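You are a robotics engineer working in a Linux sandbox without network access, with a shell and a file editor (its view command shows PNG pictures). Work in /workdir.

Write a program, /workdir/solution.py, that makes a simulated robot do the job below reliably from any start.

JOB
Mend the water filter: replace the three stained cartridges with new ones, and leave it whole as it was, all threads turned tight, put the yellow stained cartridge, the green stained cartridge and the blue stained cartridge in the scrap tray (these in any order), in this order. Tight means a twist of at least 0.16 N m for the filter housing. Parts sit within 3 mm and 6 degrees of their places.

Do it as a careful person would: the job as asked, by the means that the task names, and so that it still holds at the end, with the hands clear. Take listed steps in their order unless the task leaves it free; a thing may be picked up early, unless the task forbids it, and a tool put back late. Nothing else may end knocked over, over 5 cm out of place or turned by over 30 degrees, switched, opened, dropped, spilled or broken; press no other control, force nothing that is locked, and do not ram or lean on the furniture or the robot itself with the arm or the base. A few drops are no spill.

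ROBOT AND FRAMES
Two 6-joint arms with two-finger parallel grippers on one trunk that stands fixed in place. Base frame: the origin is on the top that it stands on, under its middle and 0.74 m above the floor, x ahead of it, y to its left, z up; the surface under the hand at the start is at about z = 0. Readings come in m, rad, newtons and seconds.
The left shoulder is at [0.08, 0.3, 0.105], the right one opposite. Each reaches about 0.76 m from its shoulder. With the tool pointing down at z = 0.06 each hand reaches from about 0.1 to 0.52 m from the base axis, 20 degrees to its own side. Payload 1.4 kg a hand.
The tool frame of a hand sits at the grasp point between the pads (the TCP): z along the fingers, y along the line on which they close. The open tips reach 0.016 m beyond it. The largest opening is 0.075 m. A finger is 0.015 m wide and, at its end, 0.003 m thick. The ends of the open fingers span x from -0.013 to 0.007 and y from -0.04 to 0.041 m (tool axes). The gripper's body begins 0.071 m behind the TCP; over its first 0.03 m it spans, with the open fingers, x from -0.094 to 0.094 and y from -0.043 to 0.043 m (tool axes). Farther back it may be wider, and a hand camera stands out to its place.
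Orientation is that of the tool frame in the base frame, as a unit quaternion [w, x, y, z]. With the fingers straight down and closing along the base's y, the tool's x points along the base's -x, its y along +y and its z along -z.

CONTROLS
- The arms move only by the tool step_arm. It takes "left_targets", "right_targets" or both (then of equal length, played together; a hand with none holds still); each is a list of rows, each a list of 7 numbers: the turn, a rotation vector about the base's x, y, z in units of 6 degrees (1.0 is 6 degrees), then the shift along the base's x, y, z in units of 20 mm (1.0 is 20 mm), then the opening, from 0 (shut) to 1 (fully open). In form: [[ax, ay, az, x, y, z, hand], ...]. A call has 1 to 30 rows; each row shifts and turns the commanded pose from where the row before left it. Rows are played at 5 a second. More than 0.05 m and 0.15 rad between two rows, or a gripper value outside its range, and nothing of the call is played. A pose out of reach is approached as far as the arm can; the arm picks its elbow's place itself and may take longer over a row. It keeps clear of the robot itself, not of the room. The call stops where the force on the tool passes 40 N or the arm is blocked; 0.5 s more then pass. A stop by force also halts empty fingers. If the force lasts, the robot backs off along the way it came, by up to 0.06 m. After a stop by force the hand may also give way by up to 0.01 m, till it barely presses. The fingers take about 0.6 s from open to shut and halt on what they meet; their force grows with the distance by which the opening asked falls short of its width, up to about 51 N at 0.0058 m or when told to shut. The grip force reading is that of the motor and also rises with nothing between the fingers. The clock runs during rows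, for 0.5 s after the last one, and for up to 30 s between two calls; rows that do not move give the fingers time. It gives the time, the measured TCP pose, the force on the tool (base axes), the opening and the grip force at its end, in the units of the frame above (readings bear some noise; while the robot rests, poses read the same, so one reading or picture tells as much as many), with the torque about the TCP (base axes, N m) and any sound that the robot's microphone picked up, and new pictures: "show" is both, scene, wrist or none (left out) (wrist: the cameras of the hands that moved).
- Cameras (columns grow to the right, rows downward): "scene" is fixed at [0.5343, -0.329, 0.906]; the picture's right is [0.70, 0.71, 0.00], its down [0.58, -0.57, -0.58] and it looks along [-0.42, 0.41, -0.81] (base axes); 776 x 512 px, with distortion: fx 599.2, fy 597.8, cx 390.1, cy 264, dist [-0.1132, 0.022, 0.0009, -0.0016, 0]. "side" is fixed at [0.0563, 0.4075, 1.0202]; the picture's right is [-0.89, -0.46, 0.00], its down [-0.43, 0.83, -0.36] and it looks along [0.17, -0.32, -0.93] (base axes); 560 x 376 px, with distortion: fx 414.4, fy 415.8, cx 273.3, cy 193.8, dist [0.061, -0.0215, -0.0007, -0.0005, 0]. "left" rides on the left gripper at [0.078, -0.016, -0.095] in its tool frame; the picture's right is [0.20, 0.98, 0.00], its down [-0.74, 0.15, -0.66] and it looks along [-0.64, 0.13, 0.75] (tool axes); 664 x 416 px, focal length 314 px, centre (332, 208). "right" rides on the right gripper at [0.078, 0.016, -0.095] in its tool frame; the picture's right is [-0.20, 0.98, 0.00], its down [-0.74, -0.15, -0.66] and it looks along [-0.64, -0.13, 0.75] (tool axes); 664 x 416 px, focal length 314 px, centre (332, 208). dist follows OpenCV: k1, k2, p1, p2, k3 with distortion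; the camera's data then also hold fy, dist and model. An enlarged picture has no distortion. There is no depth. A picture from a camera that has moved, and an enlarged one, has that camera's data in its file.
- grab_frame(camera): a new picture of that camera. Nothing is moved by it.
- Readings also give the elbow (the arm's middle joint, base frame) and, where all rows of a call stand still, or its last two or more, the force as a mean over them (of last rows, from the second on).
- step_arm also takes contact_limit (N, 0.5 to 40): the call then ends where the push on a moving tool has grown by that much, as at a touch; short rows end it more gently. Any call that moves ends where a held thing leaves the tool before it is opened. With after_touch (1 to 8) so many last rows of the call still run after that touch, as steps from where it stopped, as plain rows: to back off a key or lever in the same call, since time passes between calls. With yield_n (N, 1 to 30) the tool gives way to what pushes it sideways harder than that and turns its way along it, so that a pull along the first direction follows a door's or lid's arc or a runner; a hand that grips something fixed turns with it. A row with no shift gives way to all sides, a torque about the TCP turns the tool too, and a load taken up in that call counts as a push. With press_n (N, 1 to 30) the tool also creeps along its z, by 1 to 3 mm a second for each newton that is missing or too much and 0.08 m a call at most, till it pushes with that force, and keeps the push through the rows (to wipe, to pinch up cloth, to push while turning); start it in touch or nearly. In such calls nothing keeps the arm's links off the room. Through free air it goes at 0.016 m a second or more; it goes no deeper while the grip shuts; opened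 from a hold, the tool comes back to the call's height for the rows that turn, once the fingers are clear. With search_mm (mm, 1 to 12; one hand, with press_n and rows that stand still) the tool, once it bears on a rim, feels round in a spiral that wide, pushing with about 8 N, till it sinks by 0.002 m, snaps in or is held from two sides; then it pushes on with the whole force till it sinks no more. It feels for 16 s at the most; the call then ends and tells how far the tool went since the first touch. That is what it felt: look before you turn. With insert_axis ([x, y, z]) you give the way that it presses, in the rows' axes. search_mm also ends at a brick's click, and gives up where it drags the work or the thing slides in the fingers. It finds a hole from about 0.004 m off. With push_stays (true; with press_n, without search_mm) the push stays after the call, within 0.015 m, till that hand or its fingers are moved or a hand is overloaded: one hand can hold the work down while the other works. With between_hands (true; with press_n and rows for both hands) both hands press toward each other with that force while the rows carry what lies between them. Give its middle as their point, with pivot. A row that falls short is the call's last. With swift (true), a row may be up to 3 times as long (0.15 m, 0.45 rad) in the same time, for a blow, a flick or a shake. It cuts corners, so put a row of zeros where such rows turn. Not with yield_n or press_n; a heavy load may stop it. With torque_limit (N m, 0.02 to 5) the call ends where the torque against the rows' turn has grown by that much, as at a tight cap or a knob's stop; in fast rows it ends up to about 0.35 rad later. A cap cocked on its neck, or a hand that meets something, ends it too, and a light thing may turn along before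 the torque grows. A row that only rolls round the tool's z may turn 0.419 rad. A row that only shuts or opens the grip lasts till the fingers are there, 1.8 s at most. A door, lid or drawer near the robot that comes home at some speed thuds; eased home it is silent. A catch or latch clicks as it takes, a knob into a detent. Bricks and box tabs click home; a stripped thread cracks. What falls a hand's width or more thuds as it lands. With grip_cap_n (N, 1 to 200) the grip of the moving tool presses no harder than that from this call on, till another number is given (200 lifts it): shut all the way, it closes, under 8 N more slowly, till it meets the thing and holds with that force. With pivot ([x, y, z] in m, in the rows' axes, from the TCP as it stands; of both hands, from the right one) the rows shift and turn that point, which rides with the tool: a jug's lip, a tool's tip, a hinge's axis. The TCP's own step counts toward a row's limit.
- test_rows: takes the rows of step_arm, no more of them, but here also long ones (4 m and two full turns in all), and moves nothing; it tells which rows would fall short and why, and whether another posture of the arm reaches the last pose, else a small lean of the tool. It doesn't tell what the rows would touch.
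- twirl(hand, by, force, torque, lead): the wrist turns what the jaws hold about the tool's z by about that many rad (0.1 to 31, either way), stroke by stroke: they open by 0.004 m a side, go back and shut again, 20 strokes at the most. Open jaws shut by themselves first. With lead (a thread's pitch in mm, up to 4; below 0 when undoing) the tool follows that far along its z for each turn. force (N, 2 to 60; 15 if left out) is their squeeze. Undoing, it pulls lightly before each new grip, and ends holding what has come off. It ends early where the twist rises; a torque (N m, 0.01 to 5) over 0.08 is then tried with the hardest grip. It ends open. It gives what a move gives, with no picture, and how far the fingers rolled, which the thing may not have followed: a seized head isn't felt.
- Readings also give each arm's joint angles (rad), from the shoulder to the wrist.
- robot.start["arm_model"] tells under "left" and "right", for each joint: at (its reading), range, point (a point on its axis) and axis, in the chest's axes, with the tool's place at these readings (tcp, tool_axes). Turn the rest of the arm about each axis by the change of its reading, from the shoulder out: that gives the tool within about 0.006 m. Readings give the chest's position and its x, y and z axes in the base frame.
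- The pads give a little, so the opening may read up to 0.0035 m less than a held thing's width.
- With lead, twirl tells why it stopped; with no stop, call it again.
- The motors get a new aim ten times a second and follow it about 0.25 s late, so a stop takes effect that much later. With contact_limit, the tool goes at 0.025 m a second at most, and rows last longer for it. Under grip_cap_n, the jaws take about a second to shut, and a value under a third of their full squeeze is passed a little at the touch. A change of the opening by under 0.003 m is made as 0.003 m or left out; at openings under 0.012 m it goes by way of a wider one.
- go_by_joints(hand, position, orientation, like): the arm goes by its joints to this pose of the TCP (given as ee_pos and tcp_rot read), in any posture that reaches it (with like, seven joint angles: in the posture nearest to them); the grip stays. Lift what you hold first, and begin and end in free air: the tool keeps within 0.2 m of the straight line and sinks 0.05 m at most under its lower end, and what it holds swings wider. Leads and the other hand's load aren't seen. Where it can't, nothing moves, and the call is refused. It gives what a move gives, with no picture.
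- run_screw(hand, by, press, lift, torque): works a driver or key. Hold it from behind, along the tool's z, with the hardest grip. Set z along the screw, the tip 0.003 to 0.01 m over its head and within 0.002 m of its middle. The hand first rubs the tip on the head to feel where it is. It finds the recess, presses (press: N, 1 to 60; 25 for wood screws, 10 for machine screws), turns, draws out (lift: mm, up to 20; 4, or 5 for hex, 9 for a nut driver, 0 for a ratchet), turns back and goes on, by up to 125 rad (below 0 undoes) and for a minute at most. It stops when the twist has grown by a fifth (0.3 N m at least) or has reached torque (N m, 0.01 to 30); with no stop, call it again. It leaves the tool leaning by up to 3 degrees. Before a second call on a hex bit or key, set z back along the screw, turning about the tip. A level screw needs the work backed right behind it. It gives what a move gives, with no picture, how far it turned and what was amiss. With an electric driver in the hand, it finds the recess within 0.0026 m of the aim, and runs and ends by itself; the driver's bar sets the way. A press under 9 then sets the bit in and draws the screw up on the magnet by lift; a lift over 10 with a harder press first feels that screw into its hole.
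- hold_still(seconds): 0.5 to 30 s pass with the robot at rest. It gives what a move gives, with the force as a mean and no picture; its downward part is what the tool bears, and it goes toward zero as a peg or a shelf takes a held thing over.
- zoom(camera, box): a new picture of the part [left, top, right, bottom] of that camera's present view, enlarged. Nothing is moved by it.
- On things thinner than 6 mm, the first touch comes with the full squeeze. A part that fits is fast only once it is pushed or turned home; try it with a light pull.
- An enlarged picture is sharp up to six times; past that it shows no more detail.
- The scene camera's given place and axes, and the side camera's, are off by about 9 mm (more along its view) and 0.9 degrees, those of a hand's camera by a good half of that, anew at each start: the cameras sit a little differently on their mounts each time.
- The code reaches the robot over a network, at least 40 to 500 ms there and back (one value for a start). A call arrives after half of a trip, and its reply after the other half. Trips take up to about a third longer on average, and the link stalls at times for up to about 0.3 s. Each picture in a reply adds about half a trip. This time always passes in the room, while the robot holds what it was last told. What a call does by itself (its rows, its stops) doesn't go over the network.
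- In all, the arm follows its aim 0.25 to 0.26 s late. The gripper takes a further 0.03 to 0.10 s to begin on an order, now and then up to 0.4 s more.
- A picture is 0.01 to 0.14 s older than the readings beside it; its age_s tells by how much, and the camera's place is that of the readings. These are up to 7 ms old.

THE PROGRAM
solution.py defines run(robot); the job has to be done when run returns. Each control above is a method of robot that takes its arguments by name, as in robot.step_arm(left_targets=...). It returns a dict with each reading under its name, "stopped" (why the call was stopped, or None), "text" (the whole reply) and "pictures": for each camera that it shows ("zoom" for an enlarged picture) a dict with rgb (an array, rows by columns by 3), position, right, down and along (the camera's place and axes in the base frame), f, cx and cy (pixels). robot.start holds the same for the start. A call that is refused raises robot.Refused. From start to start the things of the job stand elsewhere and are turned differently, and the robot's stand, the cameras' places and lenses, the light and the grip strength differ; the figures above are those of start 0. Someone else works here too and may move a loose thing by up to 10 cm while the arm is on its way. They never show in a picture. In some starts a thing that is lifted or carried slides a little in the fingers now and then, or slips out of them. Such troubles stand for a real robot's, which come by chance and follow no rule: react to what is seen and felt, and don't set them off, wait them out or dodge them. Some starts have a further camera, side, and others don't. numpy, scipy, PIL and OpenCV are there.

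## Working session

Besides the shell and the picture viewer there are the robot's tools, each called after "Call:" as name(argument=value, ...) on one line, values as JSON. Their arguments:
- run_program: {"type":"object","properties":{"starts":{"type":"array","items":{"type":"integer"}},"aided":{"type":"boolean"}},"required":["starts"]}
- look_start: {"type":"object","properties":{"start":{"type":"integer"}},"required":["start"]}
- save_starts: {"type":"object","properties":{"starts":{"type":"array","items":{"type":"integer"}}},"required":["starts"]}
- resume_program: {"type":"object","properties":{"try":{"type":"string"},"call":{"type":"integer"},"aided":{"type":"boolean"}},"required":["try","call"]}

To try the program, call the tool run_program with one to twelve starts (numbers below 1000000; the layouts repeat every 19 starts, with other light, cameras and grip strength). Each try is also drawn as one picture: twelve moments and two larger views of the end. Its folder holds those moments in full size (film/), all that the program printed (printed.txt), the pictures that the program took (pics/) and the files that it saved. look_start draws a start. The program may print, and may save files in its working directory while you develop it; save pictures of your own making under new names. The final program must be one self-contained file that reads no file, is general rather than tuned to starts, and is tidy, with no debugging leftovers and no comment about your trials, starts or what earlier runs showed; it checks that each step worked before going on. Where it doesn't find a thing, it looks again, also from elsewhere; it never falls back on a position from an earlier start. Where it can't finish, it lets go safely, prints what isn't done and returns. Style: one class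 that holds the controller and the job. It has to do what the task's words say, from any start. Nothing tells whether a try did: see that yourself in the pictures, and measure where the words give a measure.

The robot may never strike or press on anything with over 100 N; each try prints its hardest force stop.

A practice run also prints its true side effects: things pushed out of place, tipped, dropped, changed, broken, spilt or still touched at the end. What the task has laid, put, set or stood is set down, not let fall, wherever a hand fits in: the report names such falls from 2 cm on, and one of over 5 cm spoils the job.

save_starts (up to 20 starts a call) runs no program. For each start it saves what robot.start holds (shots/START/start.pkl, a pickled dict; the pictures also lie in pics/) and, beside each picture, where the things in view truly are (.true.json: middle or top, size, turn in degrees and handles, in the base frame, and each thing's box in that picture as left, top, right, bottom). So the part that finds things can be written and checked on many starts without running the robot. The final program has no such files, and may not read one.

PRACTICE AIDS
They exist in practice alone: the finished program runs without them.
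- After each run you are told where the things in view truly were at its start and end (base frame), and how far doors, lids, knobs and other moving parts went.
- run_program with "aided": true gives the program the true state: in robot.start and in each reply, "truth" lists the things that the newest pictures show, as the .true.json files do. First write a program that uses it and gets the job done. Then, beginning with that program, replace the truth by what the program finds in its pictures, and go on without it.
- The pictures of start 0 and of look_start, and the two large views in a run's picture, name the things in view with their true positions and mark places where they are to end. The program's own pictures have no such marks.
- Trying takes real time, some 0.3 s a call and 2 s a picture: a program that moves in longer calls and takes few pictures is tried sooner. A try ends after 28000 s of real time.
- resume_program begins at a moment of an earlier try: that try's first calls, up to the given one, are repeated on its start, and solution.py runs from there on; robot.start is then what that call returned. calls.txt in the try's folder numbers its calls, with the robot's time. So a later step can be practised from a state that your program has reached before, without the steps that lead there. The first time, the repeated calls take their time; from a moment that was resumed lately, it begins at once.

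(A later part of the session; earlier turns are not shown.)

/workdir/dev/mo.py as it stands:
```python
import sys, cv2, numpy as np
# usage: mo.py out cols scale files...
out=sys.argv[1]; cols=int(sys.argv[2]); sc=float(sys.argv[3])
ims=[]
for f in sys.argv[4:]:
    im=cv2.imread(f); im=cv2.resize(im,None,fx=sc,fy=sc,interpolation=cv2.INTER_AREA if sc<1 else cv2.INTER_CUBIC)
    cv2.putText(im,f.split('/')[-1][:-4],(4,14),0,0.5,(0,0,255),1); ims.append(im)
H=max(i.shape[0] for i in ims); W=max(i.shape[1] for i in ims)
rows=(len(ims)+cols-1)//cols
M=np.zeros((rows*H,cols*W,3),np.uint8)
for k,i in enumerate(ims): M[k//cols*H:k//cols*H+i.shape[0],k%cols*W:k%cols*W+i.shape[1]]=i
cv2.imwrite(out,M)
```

```bash
cd /workdir && cat runs/025_start15/log.txt | cut -c1-220 | head -80; ls runs/025_start15 runs/025_start15/fits runs/025_start15/pics; cat dev/shim.py
```

```text
   0 /workdir/runs/022_start15/cp/346.pkl
 346 ---- t=772 real=706 cpu=1
 346 > find_things
 347  travel l [156.  508.2 230.2] az 66 tilt 25 e=[-7.4  4.8 -0.8] clr 87
 350  fit n1 w0 edges 66 share 0.61 score 0.98 d=[ 2.3  7.5 -1.4] cam [-0.3 -0.3  0.4] [ 0. -0.  0.]
 350  fit n1 w0 edges 57 share 0.50 score 0.92 d=[ 4.   1.1 -3. ] cam [-0.2 -0.2  0.3] [ 0. -0.  0.]
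 351  fit n1 w0 edges 15 share 0.13 score 1.00 d=[-1.7 -2.2  0. ] cam [ 0.1  0.1 -0.1] [-0. -0.  0.]
 351  fit n1 w1 edges 14 share 0.12 score 1.00 d=[-1.3 -1.5  0. ] cam [ 0.1  0.1 -0. ] [-0. -0.  0.]
 352  fit n1 w0 edges 15 share 0.13 score 0.87 d=[-2.  -0.5  0. ] cam [ 0.1  0.  -0.1] [-0. -0. -0.]
 352  fit n1 w1 edges 20 share 0.18 score 0.85 d=[ 8.9 -6.   0. ] cam [-0.4  0.2 -0. ] [ 0.  -0.   0.1]
 353  fit n1 w0 edges 10 share 0.09 score 0.83 d=[0.7 0.5 3. ] cam [-0.  0. -0.] [-0. -0.  0.]
 353  fit n1 w0 edges 10 share 0.09 score 0.77 d=[ 1.1  1.1 -4.9] cam [-0.   0.   0.2] [ 0. -0.  0.]
 353  fit n1 w1 edges 9 share 0.08 score 0.77 d=[-0.7 -3.6  4.8] cam [-0.   0.1 -0.4] [-0.1  0.   0. ]
 353  fit n1 w1 edges 13 share 0.11 score 0.82 d=[-4.1 -3.6 -0.2] cam [ 0.1 -0.   0. ] [-0. -0. -0.]
 354  fit n1 w0 edges 13 share 0.11 score 0.75 d=[ 0.4 -1.9 -0.1] cam [-0.   0.1  0.2] [ 0. -0.  0.]
 354  fit n1 w1 edges 23 share 0.20 score 0.76 d=[-10.3  -5.   -0.6] cam [0.4 0.2 2.6] [ 0.2 -0.4 -0. ]
 354  findings [(0.6, [224.0, 239.0, 28.0]), (0, None), (0, None), (0, None), (0, None)]
 354  = the housing of the green station table seated False foot [171.2 213.   27.6] tilt 89.8 hd 26 TRUE [224. 237.  29.] tilt 90 yaw -64.0 d=[ 0.1  2.2 -1.2]
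 354  > seek left the housing of the green station None
 355   travel l [211.3 268.3 141.1] az -77 tilt 14 e=[-0.5  1.2  0.5] clr 52
 356    fit n1 w0 edges 82 share 0.71 score 0.94 d=[-0.2 -2.5  1.4] cam [-0.  0. -0.] [0. 0. 0.]
 356    fit n1 w0 edges 70 share 0.61 score 0.94 d=[ 0.3 -7.3 -2.7] cam [ 0.  0. -0.] [ 0. -0.  0.]
 356    findings [(0.67, [224.0, 236.0, 29.0])]
 356    = the housing of the green station table seated False foot [171.  210.5  28.9] tilt 90.1 hd 26 TRUE [224. 237.  29.] tilt 90 yaw -64.0 d=[ 0.1 -0.8 -0.2]
 356   = the housing of the green station table seated False foot [171.  210.5  28.9] tilt 90.1 hd 26 TRUE [224. 237.  29.] tilt 90 yaw -64.0 d=[ 0.1 -0.8 -0.2]
 356 ---- t=795 real=732 cpu=9
 356 > stand_up the housing of the green station
 358  = plan (0,None,None,None)
 358  = plan (0.56,left,part[13.  0.  6.],part[220.5  73.9  29. ])
 358  > pick left the housing of the green station part[13.  0.  6.]
 358   > seek left the housing of the green station .
 359    travel l [160.1 194.9 141.9] az 4 tilt 22 e=[-1.1 -1.3  0.9] clr 44
 360     fit n1 w0 edges 59 share 0.61 score 0.94 d=[ 3.1  0.3 -0.2] cam [-0. -0. -0.] [-0.  0. -0.]
 360     fit n1 w0 edges 74 share 0.64 score 0.90 d=[ 3.3  1.4 -0.7] cam [-0.  -0.   0.1] [ 0. -0. -0.]
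 360     findings [(0.58, [228.0, 237.0, 26.0])]
 360     = the housing of the green station table seated False foot [280.5 263.3  28. ] tilt 91.9 hd -153 TRUE [224. 237.  29.] tilt 90 yaw -64.0 d=[ 3.8 -0.2 -2.9]
 360    = the housing of the green station table seated False foot [280.5 263.3  28. ] tilt 91.9 hd -153 TRUE [224. 237.  29.] tilt 90 yaw -64.0 d=[ 3.8 -0.2 -2.9]
 360 PRINT Setback: the left hand has no room for the housing of the green station.
 360 > free_hands
 361 ---- t=808 real=746 cpu=13
 361 > stand_up the housing of the green station
 363  = plan (0.77,left,part[89.9  0.  54.6],part[225. 100.   0.])
 363  > pick left the housing of the green station part[89.9  0.  54.6]
 363   > seek left the housing of the green station .
 364    travel l [231.2 247.5 149.1] az -75 tilt 10 e=[ 0.1  0.6 -0.9] clr 76
 365     fit n1 w0 edges 51 share 0.44 score 0.95 d=[-4.5  1.2  4.3] cam [ 0.  -0.  -0.1] [0. 0. 0.]
 365     fit n1 w0 edges 94 share 0.82 score 0.99 d=[-3.6  0.4  4.6] cam [ 0.  -0.  -0.1] [ 0. -0.  0.]
 365     findings [(0.81, [224.0, 237.0, 29.0])]
 365     = the housing of the green station table seated False foot [171.5 210.7  28.8] tilt 90.2 hd 26 TRUE [224. 237.  29.] tilt 90 yaw -64.0 d=[ 0.4 -0.1 -0.3]
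 365    = the housing of the green station table seated False foot [171.5 210.7  28.8] tilt 90.2 hd 26 TRUE [224. 237.  29.] tilt 90 yaw -64.0 d=[ 0.4 -0.1 -0.3]
 365 PRINT Setback: the left hand has no room for the housing of the green station.
 365 > free_hands
 366 ---- t=817 real=755 cpu=14
 366 > stand_up the housing of the green station
 368  = plan (0,None,None,None)
 368  = plan (0.56,left,part[13.  0.  6.],part[220.5  73.9  29. ])
 368  > pick left the housing of the green station part[13.  0.  6.]
 368   > seek left the housing of the green station .
 369    travel l [176.7 197.8 150.6] az 11 tilt 8 e=[-0.9 -0.1 -0.2] clr 64
 370     fit n1 w0 edges 67 share 0.63 score 0.99 d=[ 0.5  1.4 -1.5] cam [-0. -0.  0.] [-0. -0. -0.]
 370     fit n1 w0 edges 76 share 0.67 score 0.99 d=[ 0.7  1.2 -1.6] cam [-0.  -0.   0.1] [ 0. -0. -0.]
 370     findings [(0.66, [225.0, 238.0, 24.0])]
 370     = the housing of the green station table seated False foot [277.9 264.3  26.9] tilt 92.8 hd -154 TRUE [224. 237.  29.] tilt 90 yaw -64.0 d=[ 1.1  1.2 -4.9]
 370    = the housing of the green station table seated False foot [277.9 264.3  26.9] tilt 92.8 hd -154 TRUE [224. 237.  29.] tilt 90 yaw -64.0 d=[ 1.1  1.2 -4.9]
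 370 PRINT Setback: the left hand has no room for the housing of the green station.
 370 > free_hands
 371 ---- t=828 real=766 cpu=18
 372 travel l [156.  508.2 230.2] az 66 tilt 25 e=[0.6 0.2 0.6] clr 87
 372 PRINT Not done: the new yellow cartridge is not in the filter; the housing of the green station is not tight; the blue stained cartridge is not in the scrap tray; the green stained cartridge is not in the scrap tray
runs/025_start15:
calls.txt
cp
film
film.png
fits
log.txt
pics
printed.txt
solution.py

runs/025_start15/fits:
0350_0.jpg
0350_0.pkl
0350_1.jpg
0350_1.pkl
0351_0.jpg
0351_0.pkl
0351_1.jpg
0351_1.pkl
0352_0.jpg
0352_0.pkl
0352_1.jpg
0352_1.pkl
0353_0.jpg
0353_0.pkl
0353_1.jpg
0353_1.pkl
0353_2.jpg
0353_2.pkl
0353_3.jpg
0353_3.pkl
0354_0.jpg
0354_0.pkl
0354_1.jpg
0354_1.pkl
0356_0.jpg
0356_0.pkl
0356_1.jpg
0356_1.pkl
0360_0.jpg
0360_0.pkl
0360_1.jpg
0360_1.pkl
0365_0.jpg
0365_0.pkl
0365_1.jpg
0365_1.pkl
0370_0.jpg
0370_0.pkl
0370_1.jpg
0370_1.pkl

runs/025_start15/pics:
397_scene.json
397_scene.png
398_side.json
398_side.png
399_zoom.json
399_zoom.png
400_zoom.json
400_zoom.png
401_zoom.json
401_zoom.png
402_zoom.json
402_zoom.png
403_zoom.json
403_zoom.png
405_left.json
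405_left.png
406_scene.json
406_scene.png
407_side.json
407_side.png
409_left.json
409_left.png
411_scene.json
411_scene.png
412_side.json
412_side.png
414_left.json
414_left.png
416_scene.json
416_scene.png
417_side.json
417_side.png
419_left.json
419_left.png


# ======== dev shim
import pickle as _pk, time as _tm, os as _os, json as _js, traceback as _tb
np.set_printoptions(precision=1,suppress=True,linewidth=220)
_L=open('log.txt','w'); _S=Record(n=0,depth=0,truth={},m=None,t0=_tm.time(),pic='')
def log(*a): print(f'{_S.n:4d}'+' '*_S.depth,*a,file=_L,flush=True)
def _short(x):
    if isinstance(x,Record):
        return getattr(x,'name',None) or (f'part{x.foot*1e3}' if hasattr(x,'foot') else 'rec')
    if isinstance(x,(float,np.floating)): return f'{x:.2f}'
    if isinstance(x,(np.ndarray,list,dict)): return '.'
    if isinstance(x,tuple): return '('+','.join(map(_short,x))+')'
    return str(x)
def _tr(thing):
    nm='filter housing' if thing.bands is HOUSING_BANDS else 'stained cartridge' if 'stained' in thing.name else 'filter cartridge'
    T=_S.truth.get(nm)
    if not T or thing.foot is None: return ''
    c=middle(thing); t=min(T,key=lambda t:np.linalg.norm(np.array(t['centre'])-c))
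    return f" TRUE {np.array(t['centre'])*1e3} tilt {t['tilt']} yaw {t['yaw']} d={(c-t['centre'])*1e3}"
def _wrap(name,post=None,pre=True):
    f=getattr(FilterMender,name)
    def g(s,*a,**k):
        if pre: log('>',name,*map(_short,a))
        _S.depth+=1
        try: r=f(s,*a,**k)
        finally: _S.depth-=1
        if post: post(s,r,*a,**k)
        return r
    setattr(FilterMender,name,g)
def _call(s,control,**k):
    _S.n+=1; r=_call0(s,control,**k)
    if r.get('truth'):
        new={}
        for t in r['truth']: new.setdefault(t['name'],[]).append(t)
        _S.truth.update(new)
    extra=[l for l in r['text'].split('\n') if l and not l.startswith(('t:','left_','right_','chest','left joints allow','right joints allow','truth'))]
    if (extra and control not in('zoom','grab_frame')) or r['stopped']: log('!!',control,r['stopped'],str(extra)[:200])
    return r
_call0=FilterMender.call; FilterMender.call=_call
_fit0=fit
def fit(view,parts,freedom,others=(),wide=False,*a,**k):
    r=_fit0(view,parts,freedom,others,wide,*a,**k)
    log(f'fit n{len(parts)} w{int(wide)} edges {r.edges} share {r.share:.2f} score {r.score:.2f} d={(r.parts[0].foot-parts[0].foot)*1e3} cam {(r.view.eye-view.eye)*1e3} {turn_vector(r.view.axes@view.axes.T)/DEG}')
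    if _CFG.get('draw',1):
        im=cv2.cvtColor(np.uint8(view.rgb),cv2.COLOR_RGB2BGR); v=r.view
        for it in r.parts:
            for e in outlines(v.eye,it):
                hid=hidden(e[0],v.eye,[*r.parts,*others,*v.blinds])
                for p,h in zip(project(v,e[0]),hid):
                    if abs(p).max()<3000: cv2.circle(im,(int(p[0]*8),int(p[1]*8)),8,(90,90,90) if h else (255,0,255),-1,cv2.LINE_AA,3)
        _os.makedirs('fits',exist_ok=True); _S.k=getattr(_S,'k',0)+1 if getattr(_S,'kn',0)==_S.n else 0; _S.kn=_S.n
        cv2.imwrite(f'fits/{_S.n:04d}_{_S.k}.jpg',im)
        vv={kk:vv for kk,vv in vars(view).items() if kk not in('maps','rgb')}; vv['png']=cv2.imencode('.png',np.uint8(view.rgb))[1] if not _S.k else None
        _pk.dump((vv,parts,freedom,others,wide,a,k),open(f'fits/{_S.n:04d}_{_S.k}.pkl','wb'))
    return r
def _st(s,arm): return f"F={s.read(arm,'contact_force')} M={s.read(arm,'moment')*100} gap={s.read(arm,'finger_gap')*1e3:.1f} gf={s.read(arm,'finger_force'):.0f}"
def _p_line(s,r,arm,place,axes,*a,**k):
    p,R=s.pose(arm); pt=arm.grasp.foot if arm.load else np.zeros(3)
    log(f"line {arm.name[0]} {place*1e3} e={(p-place+(R-axes)@pt)*1e3} er={turn_vector(R@axes.T)/DEG} {_st(s,arm)}")
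def _p_travel(s,r,arm,goal):
    p,R=s.pose(arm); g,G,_=true_pose(arm.side,goal,arm.model)
    log(f"travel {arm.name[0]} {g*1e3} az {np.arctan2(G[1,2],G[0,2])/DEG:.0f} tilt {np.arccos(-G[2,2])/DEG:.0f} e={(p-g)*1e3} clr {s.clearance(arm,goal[None])[0]*1e3:.0f}")
def _p_thing(s,r,view,thing,*a):
    if r: log(f"= {thing.name} {thing.site} seated {thing.seated} foot {thing.foot*1e3} tilt {np.arccos(min(thing.axis[2],1))/DEG:.1f} hd {np.arctan2(thing.axis[1],thing.axis[0])/DEG:.0f}"+(f" off {(thing.foot-s.station(thing.colour))*1e3}" if thing.site=='station' else '')+_tr(thing))
def _p_load(s,r,arm,view):
    g=arm.grasp; c=carried(g,*s.pose(arm)); t=Record(**{**vars(arm.load),'foot':c.foot,'axis':c.axis})
    log(f"= load {r} grip {(g.foot+g.axis*arm.load.grip_height)*1e3} tilt {np.arctan2(-g.axis[0],-g.axis[2])/DEG:.1f} {g.axis[1]/DEG:.1f}"+_tr(t))
def _p_model(s,r,arm):
    z=arm.model; log('model',z[:6]/DEG,z[6:12]*1e3,z[12:15]/DEG,z[15:]*1e3,None if arm.tips is None else arm.tips.ravel()*314)
for _n in 'find_filter calibrate find_tray find_things unscrew tighten park transfer pick insert set_down seek free_hands wiggle release stand_up drag put_aside'.split(): _wrap(_n)
_wrap('line',_p_line,0); _wrap('approach',_p_line,0); _wrap('travel',_p_travel,0); _wrap('measure',_p_thing,0); _wrap('settle',lambda s,r,t,f:(log('findings',[(round(q,2),None if i is None else (middle(i)*1e3).round().tolist()) for q,i in f]),_p_thing(s,r,None,t)),0)
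_wrap('measure_load',_p_load,0); _wrap('solve_model',_p_model,0)
_wrap('measure_filter',lambda s,r,v,**k:log('= filter',r is not None,s.centre*1e3,f'{s.row/DEG:.1f}'),0)
_wrap('check',lambda s,r,arm,t:log('= check',r*1e3,_tr(t)),0)
_wrap('measure_tray',lambda s,r,v:log('= tray',s.tray.centre*1e3,f'{s.tray.angle/DEG:.0f}',[t['centre'] for t in _S.truth.get('scrap tray',[])]),0)
_wrap('line_up',lambda s,r,arm,*a:log('= lined up',(carried(arm.grasp,*s.pose(arm)).foot-r.foot)*1e3),0)
_wrap('plan',lambda s,r,*a,**k:log('= plan',_short(r)),0)
_wrap('tightening_stroke',lambda s,r,arm,*a:log('= stroke',r,_st(s,arm)),0)
_wrap('grip',lambda s,r,arm,*a:log('= grip',_st(s,arm)),0)
def _next(s):
    step=_next0(s); _os.makedirs('cp',exist_ok=True)
    _pk.dump({k:v for k,v in vars(s).items() if k not in('robot','reading')},open(f'cp/{_S.n}.pkl','wb'))
    _S.steps=getattr(_S,'steps',0)+1
    log(f"---- t={s.reading['t']:.0f} real={_tm.time()-_S.t0:.0f} cpu={_tm.process_time():.0f}")
    return None if _S.steps>_CFG.get('steps',999) else step
_next0=FilterMender.next_step; FilterMender.next_step=_next
_print=print
def print(*a,**k):
    _print(*a,**k)
    if 'file' not in k: log('PRINT',*a)
_run0=run
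def run(robot):
    try:
        if not _CFG.get('resume'): return _run0(robot)
        def _t(p): return [float(l.split()[1]) for l in open(p.split('/cp/')[0]+'/calls.txt') if l.split()[0]==p.split('/')[-1][:-4]][0]
        _CFG['resume']=min(_CFG['resume'].split(','),key=lambda p:abs(_t(p)-robot.start['t'])); log(_CFG['resume'])
        m=FilterMender(robot); vars(m).update(_pk.load(open(_CFG['resume'],'rb'))); _S.n=int(_CFG['resume'].split('/')[-1][:-4])
        for t in m.housings.values(): t.bands=HOUSING_BANDS
        for t in m.things: vars(t).setdefault('fallen',False); vars(t).setdefault('tight',False)
        import glob
        for name,c in m.cameras.items():
            if 'first' not in vars(c): c.first=np.float32(cv2.imread(sorted(glob.glob(_CFG['resume'].split('/cp/')[0]+f'/pics/0*_{name}.png'))[1])[...,::-1])
        if _CFG.get('hook'): return exec(open(_CFG['hook']).read(),{**globals(),'m':m,'robot':robot})
        m.work()
    except Exception:
        log(_tb.format_exc()); raise
```

```bash
cd /workdir && python dev/mo.py /tmp/m.png 2 1 runs/025_start15/fits/0360_0.jpg runs/025_start15/fits/0360_1.jpg runs/025_start15/fits/0370_0.jpg runs/025_start15/fits/0370_1.jpg runs/025_start15/pics/409_left.png runs/025_start15/pics/419_left.png; cat src/b_vision.py
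```

```text
# ---------------------------------------------------------------- shapes

def cartridge_bands(colour, pleats):
    """Bands are (radius, low, high, colour), measured along the axis from the foot."""
    cuts = (0, .011, .027, .068, .084, CARTRIDGE_LENGTH)
    return [(CARTRIDGE_RADIUS, cuts[i], cuts[i + 1], (colour, pleats)[i % 2]) for i in range(5)]


HOUSING_BANDS = [(HOUSING_RADIUS, 0, .016, 'white'), (HOUSING_RADIUS, .0977, .115, 'white'),
                 (.0263, .115, HOUSING_LENGTH, 'white')]


def part(bands, foot, axis=UP):
    return Record(bands=bands, foot=np.array(foot, float), axis=np.array(axis, float))


def ring(colour, foot):
    return part([(.0373, 0, 0, colour)], foot)


def middle(item):
    return item.foot + item.axis * item.bands[-1][2] / 2


def centred(bands, centre, axis):
    return part(bands, centre - axis * bands[-1][2] / 2, axis)


def upright(item):
    return item.axis[2] > .99


def carried(item, place, axes):
    """A part given in the axes of a frame, in the axes that the frame is given in."""
    return part(item.bands, place + axes @ item.foot, axes @ item.axis)


def seen_from(item, place, axes):
    return carried(item, -place @ axes, axes.T)


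def finger_parts(gap):
    bands = [(.006, 0, .015, 'dark'), (.012, .015, .04, 'dark'), (.022, .04, .1, 'dark')]
    return [part(bands, [0, s * (gap / 2 + .003), .016], unit(np.array([-.1, s * .15, -1])))
            for s in (-1, 1)]


def link_parts(side, q, model):
    """Upper arm, forearm and hand."""
    place, _, joints = true_pose(side, q, model)
    points = [*joints[:3], place]
    return [part([(.04, 0, np.linalg.norm(end - start), 'white')], start, unit(end - start))
            for start, end in zip(points, points[1:])]


def circle(item, eye, radius, heights, angles):
    """Points round a part; the angles count from the side that faces the eye."""
    offset = eye - item.foot
    near = unit(offset - (offset @ item.axis) * item.axis)
    radial = np.outer(np.cos(angles), near) + np.outer(np.sin(angles), np.cross(item.axis, near))
    return (item.foot + radius * radial[:, None] + np.outer(heights, item.axis)).reshape(-1, 3)


def hidden(points, eye, parts):
    """Which points lie behind a band of one of the parts."""
    bands = np.array([(*item.foot, *item.axis, *band[:3]) for item in parts
                      for band in item.bands if band[2] > band[1]]).reshape(-1, 9)
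    foot, axis, (radius, low, high) = bands[:, :3], bands[:, 3:6], bands[:, 6:].T
    sight = eye - points
    height, rise = points @ axis.T - (foot * axis).sum(1), sight @ axis.T + 1e-9
    a = (sight * sight).sum(-1)[..., None] - rise ** 2 + 1e-12
    b = (points * sight).sum(-1)[..., None] - sight @ foot.T - height * rise
    c = (points * points).sum(-1)[..., None] - 2 * points @ foot.T + (foot * foot).sum(1)
    square = b * b - a * (c - height ** 2 - (radius - .0006) ** 2)
    root = np.sqrt(np.maximum(square, 0))
    ends = (low + .0003 - height) / rise, (high - .0003 - height) / rise
    enter = np.maximum(np.maximum((-b - root) / a, np.minimum(*ends)), 0)
    leave = np.minimum(np.minimum((-b + root) / a, np.maximum(*ends)), 1)
    return ((square > 0) & (enter < leave)).any(-1)


def outlines(eye, item):
    """The edges of a part as (points, tangents, outward directions, colour inside, outside)."""
    axis, found = item.axis, []
    level = (eye - item.foot) @ axis
    distance = np.linalg.norm(eye - item.foot - level * axis)

    def arc(radius, height, first, last, outward, inside, outside):
        angles = np.linspace(first, last, int((last - first) * radius / .0035) + 2)
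        points = circle(item, eye, radius, [height], angles)
        radial = (points - item.foot - height * axis) / radius
        found.append((points, np.cross(axis, radial),
                      radial if outward is None else 0 * radial + outward, inside, outside))

    for i, (radius, low, high, colour) in enumerate(item.bands):
        if high == low:
            arc(radius, low, 0, 6.2, None, colour, 'pale')
            continue
        limb = np.arccos(min(radius / max(distance, 1e-3), .9))
        for angle in (-limb, limb) if high - low > .008 and colour == item.bands[0][3] else ():
            heights = np.linspace(low + .002, high - .002, int((high - low) / .003))
            points = circle(item, eye, radius, heights, [angle])
            found.append((points, 0 * points + axis,
                          unit(points - item.foot - np.outer(heights, axis)), colour, None))
        for height, sign in ((low, -1), (high, 1)):
            beyond = item.bands[i + sign] if 0 <= i + sign < len(item.bands) else None
            if beyond and height in beyond[1:3]:
                if colour in COLOURS:
                    arc(radius, height, .25 - limb, limb - .25, sign * axis, colour, beyond[3])
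            elif (level - height) * sign < 0:
                arc(radius, height, .25 - limb, limb - .25, sign * axis, colour, None)
            else:
                arc(radius, height, limb + .15, 2 * np.pi - limb - .15, None, colour, None)
    return found


def probes(eye, item):
    """Groups of (points, colour, wanted, apparent width): where a colour shows, or must not."""
    around = partial(circle, item, eye)
    steep = unit(eye - middle(item)) @ item.axis
    radius, _, length, colour = item.bands[-1]
    if not length:
        angles = np.linspace(-2.4, 2.4, 13)
        return [(around(radius - .004, [0], angles), colour, True, .008),
                (around(radius + .006, [0], angles), 'pale', True, .008)]
    groups, beside = [], []
    for size, low, high, shade in item.bands:
        if high - low > .008:
            heights = np.linspace(low, high, 8)[[1, 6]] if high - low > .03 else [(low + high) / 2]
            groups.append((around(size, heights, np.linspace(-.9, .9, 5)), shade, True,
                           (high - low) * np.sqrt(1 - steep ** 2)))
            if shade == colour:
                beside.append(around(size + .007, heights, [-1.5, 1.5]))
    end = [length if steep > 0 else 0]
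    face = abs(unit(eye - item.foot - end[0] * item.axis) @ item.axis)
    if colour != 'white':
        groups.append((around(.002, end, np.arange(3) * 2.1), 'dark', True, .01 * face))
    if colour != 'white' or steep > 0:
        groups.append((around(.72 * radius, end, np.arange(7) * .9), colour, True, radius * face))
    if colour == 'white':
        beside.append(around(radius, [.04, .06, .08], [-1.1, 1.1]))
    if colour != 'white' or middle(item)[2] < HOUSING_LENGTH / 2 + TRAY_FLOOR:
        beyond = around(radius + .009, end, np.linspace(1.8, 4.5, 6))
        groups += [(np.vstack(beside), colour, False, .01), (beyond, colour, False, .01 * face)]
    if colour == 'white' and item.foot[2] < TRAY_FLOOR and upright(item):
        groups += [(around(.038, [0], first + np.arange(5) * .4), 'table', True, .01)
                   for first in (-2.8, -.8, 1.2)]
        groups.append((around(.003, [.016], np.arange(3) * 2.1), 'table', True, .04 * (steep - .6)))
    return groups


def tray_probes(eye, centre, angle):
    axes, along = about(2, angle), np.linspace(-.85, .85, 7)[:, None]
    groups = []
    for i, sign in product((0, 1), (-1, 1)):
        outward, beside = sign * axes[:, i], along * TRAY_HALF[1 - i] * axes[:, 1 - i]
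        edge = centre + TRAY_HALF[i] * outward + beside
        wall_shows = (eye - edge[3]) @ outward > 0
        groups += [(edge - .007 * outward + TRAY_RIM * UP, 'red', True, .01),
                   (edge + .007 * outward + (0 if wall_shows else TRAY_RIM) * UP, 'red', False, .01)]
    return groups + [(grid(centre + TRAY_RIM * UP, .05, .025), 'red', True, .01)] * 2


# ---------------------------------------------------------------- pictures

def likeness(rgb, colour):
    """From 0 to 1: how well each pixel fits the colour. The table is a pale green."""
    hsv = cv2.cvtColor(np.float32(rgb).reshape(-1, 1, 3) / 255, cv2.COLOR_RGB2HSV)
    hue, saturation, value = np.moveaxis(hsv.reshape(rgb.shape), -1, 0)
    greenness = rgb @ [-1.5, 3, -1.5] / (rgb.sum(-1) + 1)
    if colour == 'white':
        return ramp(saturation, .28, .16) * ramp(value, .22, .4) * ramp(greenness, .17, .11)
    if colour == 'pale':
        return ramp(saturation, .38, .24) * ramp(value, .22, .36)
    if colour == 'table':
        return ramp(greenness, .07, .12) * ramp(greenness, .45, .32)
    if colour == 'dark':
        return ramp(value, .5, .3)
    centre, half, least = HUES[colour]
    vivid = np.maximum(ramp(saturation, least - .06, least + .06),
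                       ramp(saturation, .22, .32) * ramp(saturation + 2 * value, 1.5, 1.7))
    if colour == 'green':
        vivid = np.maximum(vivid * ramp(greenness, .22, .3), ramp(greenness, .32, .42))
    if colour == 'brown':
        vivid = ramp(saturation, .22, .32) * ramp(saturation, .92, .8) * ramp(value, .85, .7)
    return (ramp(np.abs((hue - centre + 180) % 360 - 180), half + 6, half) * vivid
            * ramp(value, .08, .16))


def make_view(picture, doubt, name):
    u, _, v = np.linalg.svd(np.column_stack([picture[k] for k in ('right', 'down', 'along')]))
    return Record(rgb=np.float32(picture['rgb']), eye=np.array(picture['position'], float),
                  axes=u @ v, focal=np.array([picture['f'], picture.get('fy', picture['f'])]),
                  centre=np.array([picture['cx'], picture['cy']]) - .5, doubt=doubt,
                  lens=np.array(picture.get('dist', np.zeros(5)), float),
                  name=name, maps={}, blinds=[])


def project(view, points):
    local = (points - view.eye) @ view.axes
    x, y = np.moveaxis(np.clip(local[..., :2] / np.maximum(local[..., 2:], 1e-6), -9, 9), -1, 0)
    if view.lens.any():
        k1, k2, p1, p2, k3 = view.lens
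        r2 = np.minimum(x * x + y * y, 1)
        radial = 1 + r2 * (k1 + r2 * (k2 + r2 * k3))
        x, y = (x * radial + 2 * p1 * x * y + p2 * (r2 + 2 * x * x),
                y * radial + p1 * (r2 + 2 * y * y) + 2 * p2 * x * y)
    return np.stack([x, y], -1) * view.focal + view.centre


def inside(view, pixels, border=1):
    return ((pixels > border) & (pixels < np.array(view.rgb.shape[1::-1]) - 1 - border)).all(-1)


def sample(image, pixels):
    flat = np.float32(pixels).reshape(1, -1, 2)
    values = [cv2.remap(image, flat[:, i:i + 30000], None, cv2.INTER_LINEAR,
                        borderMode=cv2.BORDER_REPLICATE)[0] for i in range(0, flat.shape[1], 30000)]
    return np.concatenate(values).reshape(pixels.shape[:-1] + image.shape[2:])


def shows(view, colour, points):
    """How well the colour shows at the points; 0 outside the picture."""
    if colour not in view.maps:
        view.maps[colour] = np.float32(likeness(view.rgb, colour))
    pixels = project(view, points)
    return sample(view.maps[colour], pixels) * inside(view, pixels)


def visible(view, groups, blinds):
    """The probes that nothing hides, each group with its weight in place of its width."""
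    points = np.vstack([group[0] for group in groups])
    free = np.split(~hidden(points, view.eye, [*blinds, *view.blinds]),
                    np.cumsum([len(group[0]) for group in groups])[:-1])
    scale = view.focal[0] / np.linalg.norm(view.eye - points.mean(0))
    return [(points[mask], colour, wanted, ramp(width * scale, 1, 5))
            for (points, colour, wanted, width), mask in zip(groups, free) if mask.sum() > 1]


def part_probes(view, parts, others=()):
    groups = [group for item in parts for group in probes(view.eye, item)]
    return visible(view, groups, [*parts, *others])


def agreement(view, groups, place=lambda points: points):
    """From 0 to 1, for each way of placing the probes: how well they fit the picture."""
    logs, weights, wanted_weights = 0, 1e-6, 0
    for points, colour, wanted, weight in groups:
        points = place(points)
        seen = inside(view, project(view, points)).mean(-1)
        share = shows(view, colour, points).mean(-1) / np.maximum(seen, 1e-6)
        weight = weight * np.minimum(2 * seen, 1)
        logs = logs + weight * np.log(.08 + .92 * np.clip(share if wanted else 1 - share, 0, 1))
        weights, wanted_weights = weights + weight, wanted_weights + wanted * weight
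    return np.exp(logs / weights) * ramp(wanted_weights, .5, 1.8)


def match(view, groups_at, places):
    """Agreement at each of the places, with the probes that groups_at makes for a place nearby."""
    scores, cells = np.zeros(len(places)), np.round(places / .08)
    for cell in np.unique(cells, axis=0):
        members = (cells == cell).all(1)
        centre = places[members].mean(0)
        shifts = (places[members] - centre)[:, None]
        scores[members] = agreement(view, groups_at(centre), lambda points: points + shifts)
    return scores


def exposure(view, item, others):
    """A factor below 1 for a part that is partly hidden, since its colours then prove less."""
    points = np.vstack([group[0] for group in probes(view.eye, item)])
    free = inside(view, project(view, points)) & ~hidden(points, view.eye, [*others, *view.blinds])
    return .4 + .6 * ramp(free.mean(), .2, .9)


def changes(rgb, earlier):
    """From 0 to 1: where a picture differs from an earlier one."""
    ratio = np.log((cv2.GaussianBlur(rgb, (0, 0), 1.5) + 20)
                   / (cv2.GaussianBlur(earlier, (0, 0), 1.5) + 20))
    return np.float32(ramp(np.abs(ratio - np.median(ratio, (0, 1))).max(-1), .1, .25))


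def sightings(view, bands, centres, axis, others, changed):
    """The best few (score, part) for a thing along the axis with its middle at any centre."""
    ends = [centres + sign * (bands[-1][2] / 2 - .006) * axis for sign in (-1, 1)]
    centres = centres[np.maximum(*(shows(view, bands[0][3], end) * sample(changed, project(view, end))
                                   for end in ends)) > .3]
    scores = match(view, lambda at: part_probes(view, [centred(bands, at, axis)], others), centres)
    found = []
    while len(found) < 8 and scores.max(initial=0) > .45:
        item = centred(bands, centres[scores.argmax()], axis)
        found.append((scores.max() * exposure(view, item, others), item))
        scores[np.linalg.norm(centres - middle(item), axis=1) < .03] = 0
    return found


def sight_filter(view):
    """The best (score, foot of the middle station, heading of the row) in a picture."""
    step = .004
    feet = grid(TABLE_MIDDLE + DECK * UP, TABLE_HALF, step)
    shape = tuple(len(np.unique(feet[:, k])) for k in (0, 1))
    maps = []
    for colour in COLOURS:
        def groups_at(foot):
            return part_probes(view, [ring(colour, foot), part(HOUSING_BANDS, foot)])

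        rim = feet[:, None] + .033 * heading(SPINS[::2])
        likely = shows(view, colour, rim).sum(1) > 1
        scores = np.zeros(len(feet), np.float32)
        scores[likely] = match(view, groups_at, feet[likely])
        maps.append(np.log(.15 + cv2.dilate(scores.reshape(shape), np.ones((2, 2)))))
    best = (0, None, None)
    for angle in np.arange(0, 360, 2) * DEG:
        shift = np.round(STATION_PITCH / step * heading(angle)[:2]).astype(int)
        total = sum(np.roll(scores, shift * (1 - k), (0, 1)) for k, scores in enumerate(maps))
        if np.exp(total.max() / 3) - .15 > best[0]:
            best = (np.exp(total.max() / 3) - .15, feet[total.argmax()], angle)
    return best


def sight_tray(view, others, expected=None):
    """The best (score, centre, heading) of the tray: anywhere, or near where it is expected."""
    def scan(centre, half, step, angles, cost):
        centres, best = grid(centre, half, step), (0, centre, angles[0])
        if not cost:
            centres = centres[shows(view, 'red', centres + TRAY_RIM * UP) > .3]
        for angle in angles if len(centres) else ():
            scores = match(view, lambda at: visible(view, tray_probes(view.eye, at, angle), others),
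                           centres)
            scores -= cost * (np.linalg.norm(centres - centre, axis=1)
                              + .1 * abs(angle - angles.mean()))
            if scores.max() > best[0]:
                best = (scores.max(), centres[scores.argmax()], angle)
        return best

    centre, angle = ((expected.centre, expected.angle) if expected
                     else scan(TABLE_MIDDLE, TABLE_HALF, .012, SPINS[:12], 0)[1:])
    return scan(centre, .021, .003, angle + np.arange(-9, 10, 3) * DEG, 2 * bool(expected))


def bare(view, places, radius):
    """Which places on the table show nothing but its colour for the radius around them."""
    offsets = np.vstack([share * radius * heading(SPINS[::3]) for share in (.2, .6, 1)])
    pixels = project(view, places[:, None] + offsets)
    colours = sample(cv2.GaussianBlur(view.rgb, (0, 0), 1), pixels) + 1
    level = colours.sum(-1)
    tint, within = colours / level[..., None], inside(view, pixels)
    if within.sum() < 100:
        return np.zeros(len(places), bool)
    same = np.abs(tint - np.median(tint[within], 0)).max(-1) < .035
    return (within & same & (np.abs(np.log(level / np.median(level[within]))) < .6)).mean(1) > .9


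def moved(points, pivot, motion):
    """Points after a turn about the pivot and a shift; motion may be a list of motions."""
    spin = np.swapaxes(turn(motion[..., :3]), -1, -2)
    return (points - pivot) @ spin + (pivot + motion[..., 3:])[..., None, :]


def unmoved(points, pivot, motion):
    return (points - pivot - motion[3:]) @ turn(motion[:3]) + pivot


def moved_part(item, pivot, motion):
    foot, tip = moved(np.array([item.foot, item.foot + item.axis]), pivot, motion)
    return part(item.bands, foot, tip - foot)


def coarse_motion(view, groups, pivot, prior):
    """A wide random search for the motion of the probes that best explains the colours."""
    random, weight = np.random.default_rng(0), np.linalg.inv(prior)
    mean, spread = np.zeros(6), prior
    for count in [3000] + [300] * 7:
        motions = random.multivariate_normal(mean, spread, count)
        scores = (agreement(view, groups, lambda points: moved(points, pivot, motions))
                  * np.exp(-.01 * (motions @ weight * motions).sum(1)))
        best = motions[np.argsort(-scores)[:25]]
        mean, spread = best.mean(0), 1.4 * np.cov(best.T) + 1e-4 * prior
    return mean


def find_edges(view, parts, others, reach):
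    """Seek each outline point within reach pixels: points, their pixels, normals, number sought."""
    steps = np.arange(-reach - 4, reach + 4.1, .5)
    count = len(steps) - 16
    found, sought = [(np.zeros((0, 3)), np.zeros((0, 2)), np.zeros((0, 2)))], 0
    for points, tangents, outward, colour, beyond in (
            edge for item in parts for edge in outlines(view.eye, item)):
        free = (inside(view, project(view, points), 3)
                & ~hidden(points, view.eye, [*parts, *others, *view.blinds]))
        if not free.any():
            continue
        points, pixels = points[free], project(view, points[free])
        along = unit(project(view, points + 1e-4 * tangents[free]) - pixels)
        normal = along[:, ::-1] * [-1, 1]
        normal *= np.sign(((project(view, points + 1e-4 * outward[free]) - pixels)
                           * normal).sum(1, keepdims=True))
        lines = pixels[:, None] + steps[:, None] * normal[:, None]
        profile = sum(sample(view.rgb, lines + k * along[:, None]) for k in (-1, 0, 1)) / 3
        inner, outer = ((profile[:, k:k + count] + profile[:, k + 2:k + 2 + count]) / 2
                        for k in (3, 11))
        fits = likeness(inner, colour) * (likeness(outer, beyond) if beyond else 1)
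        if colour != 'white':
            fits = fits * (1 - likeness(outer, colour))
        slope = np.linalg.norm(profile[:, 6:6 + count] - profile[:, 10:10 + count], axis=-1)
        score = (fits * np.minimum(slope, 40 + .25 * slope)
                 * np.exp(-.5 * (steps[8:-8] / (.9 * reach)) ** 2))
        rows, best = np.arange(len(points)), score.argmax(1)
        first, change = inner[rows, best][:, None], (outer - inner)[rows, best][:, None]
        window = profile[rows[:, None], best[:, None] + np.arange(4, 13)] - first
        crossed = np.clip((window * change).sum(-1) / ((change * change).sum(-1) + 1e-6), 0, 1)
        offset = steps[best + 8] + .5 * (.5 - crossed).sum(1)
        good = (score[rows, best] > 10) & (fits[rows, best] > .4) & (best > 0) & (best < count - 1)
        found.append((points[good], (pixels + offset[:, None] * normal)[good], normal[good]))
        sought += len(points)
    return (*map(np.vstack, zip(*found)), sought)


def camera_spread(lever, doubt):
    """Covariance of the motion that a point at lever from a doubtful camera seems to make."""
    modes = np.diag(np.repeat(doubt, 3))
    modes[3:, :3] = np.cross(modes[:3, :3], lever).T
    return modes @ modes.T


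def fit(view, parts, freedom, others=(), wide=False, axes=np.eye(3), pivot=None):
    """Lay the outlines of the parts on the edges of the picture.

    The motion found is shared between the parts, by their freedom along the axes, and the camera,
    by its doubt. The result holds the parts and the view, both corrected.
    """
    pivot = np.mean([middle(item) for item in parts], 0) if pivot is None else pivot
    modes = np.kron(np.eye(2), axes) * freedom
    prior = modes @ modes.T + camera_spread(pivot - view.eye, view.doubt)
    weight = np.linalg.inv(prior)
    motion = coarse_motion(view, part_probes(view, parts, others), pivot, prior) if wide else STILL

    def result(motion):
        own, seen = modes @ modes.T @ weight @ motion, Record(**vars(view))
        seen.eye = moved(unmoved(view.eye, pivot, motion), pivot, own)[0]
        seen.axes = turn(own[:3]) @ turn(motion[:3]).T @ view.axes
        seen.blinds = [carried(seen_from(item, view.eye, view.axes), seen.eye, seen.axes)
                       for item in view.blinds]
        return own, seen, [moved_part(item, pivot, own) for item in parts]

    for reach in (10, 6, 4, 2.5, 2):
        own, seen, placed = result(motion)
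        points, pixels, normals, sought = find_edges(seen, placed, others, reach)
        points = unmoved(points, pivot, own)
        for _ in range(5):
            trials = motion + np.vstack([STILL, 1e-5 * np.eye(6)])
            misses = ((project(view, moved(points, pivot, trials)) - pixels) * normals).sum(-1)
            slopes = (misses[1:] - misses[0]) / 1e-5
            weighted = slopes / (1 + (misses[0] / (.25 * reach)) ** 2) / 1.5 ** 2
            certainty = weighted @ slopes.T
            motion = motion - np.linalg.solve(certainty + weight,
                                              weighted @ misses[0] + weight @ motion)
    _, seen, placed = result(motion)
    edges = int((np.abs(misses[0]) < 1).sum())
    return Record(parts=placed, view=seen, pivot=pivot, certainty=certainty, edges=edges,
                  sought=sought, share=edges / max(sought, 1),
                  score=float(agreement(seen, part_probes(seen, placed, others))))


def fingertips(brightest):
    """Pixels of both fingertips, from the brightest value that each pixel has shown."""
    grey = cv2.GaussianBlur(np.float32(brightest), (0, 0), .7)
    dark = np.percentile(grey[200:330, 150:520], 10)
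    light = np.percentile(grey[90:220, 180:480], 70)
    mask = cv2.morphologyEx(np.uint8(grey < (dark + light) / 2), cv2.MORPH_OPEN, np.ones((3, 3)))
    tips = []
    for left, right in ((170, 332), (332, 500)):
        count, labels, stats, _ = cv2.connectedComponentsWithStats(mask[100:260, left:right])
        rooted = [i for i in range(1, count) if stats[i, 1] + stats[i, 3] == 160 and stats[i, 1]]
        if not rooted:
            return None
        rows, columns = np.nonzero(labels == max(rooted, key=lambda i: stats[i, 4]))
        x, y = columns[rows <= rows.min() + 1].mean() + left, rows.min() + 100.
        column = cv2.getRectSubPix(grey, (1, 11), (float(x), float(y)))[:, 0]
        low, span = column[-3:].mean(), max(column[:3].mean() - column[-3:].mean(), 1)
        tips.append((x, y - 5.5 + np.clip((column - low) / span, 0, 1).sum()))
    return np.array(tips)
```

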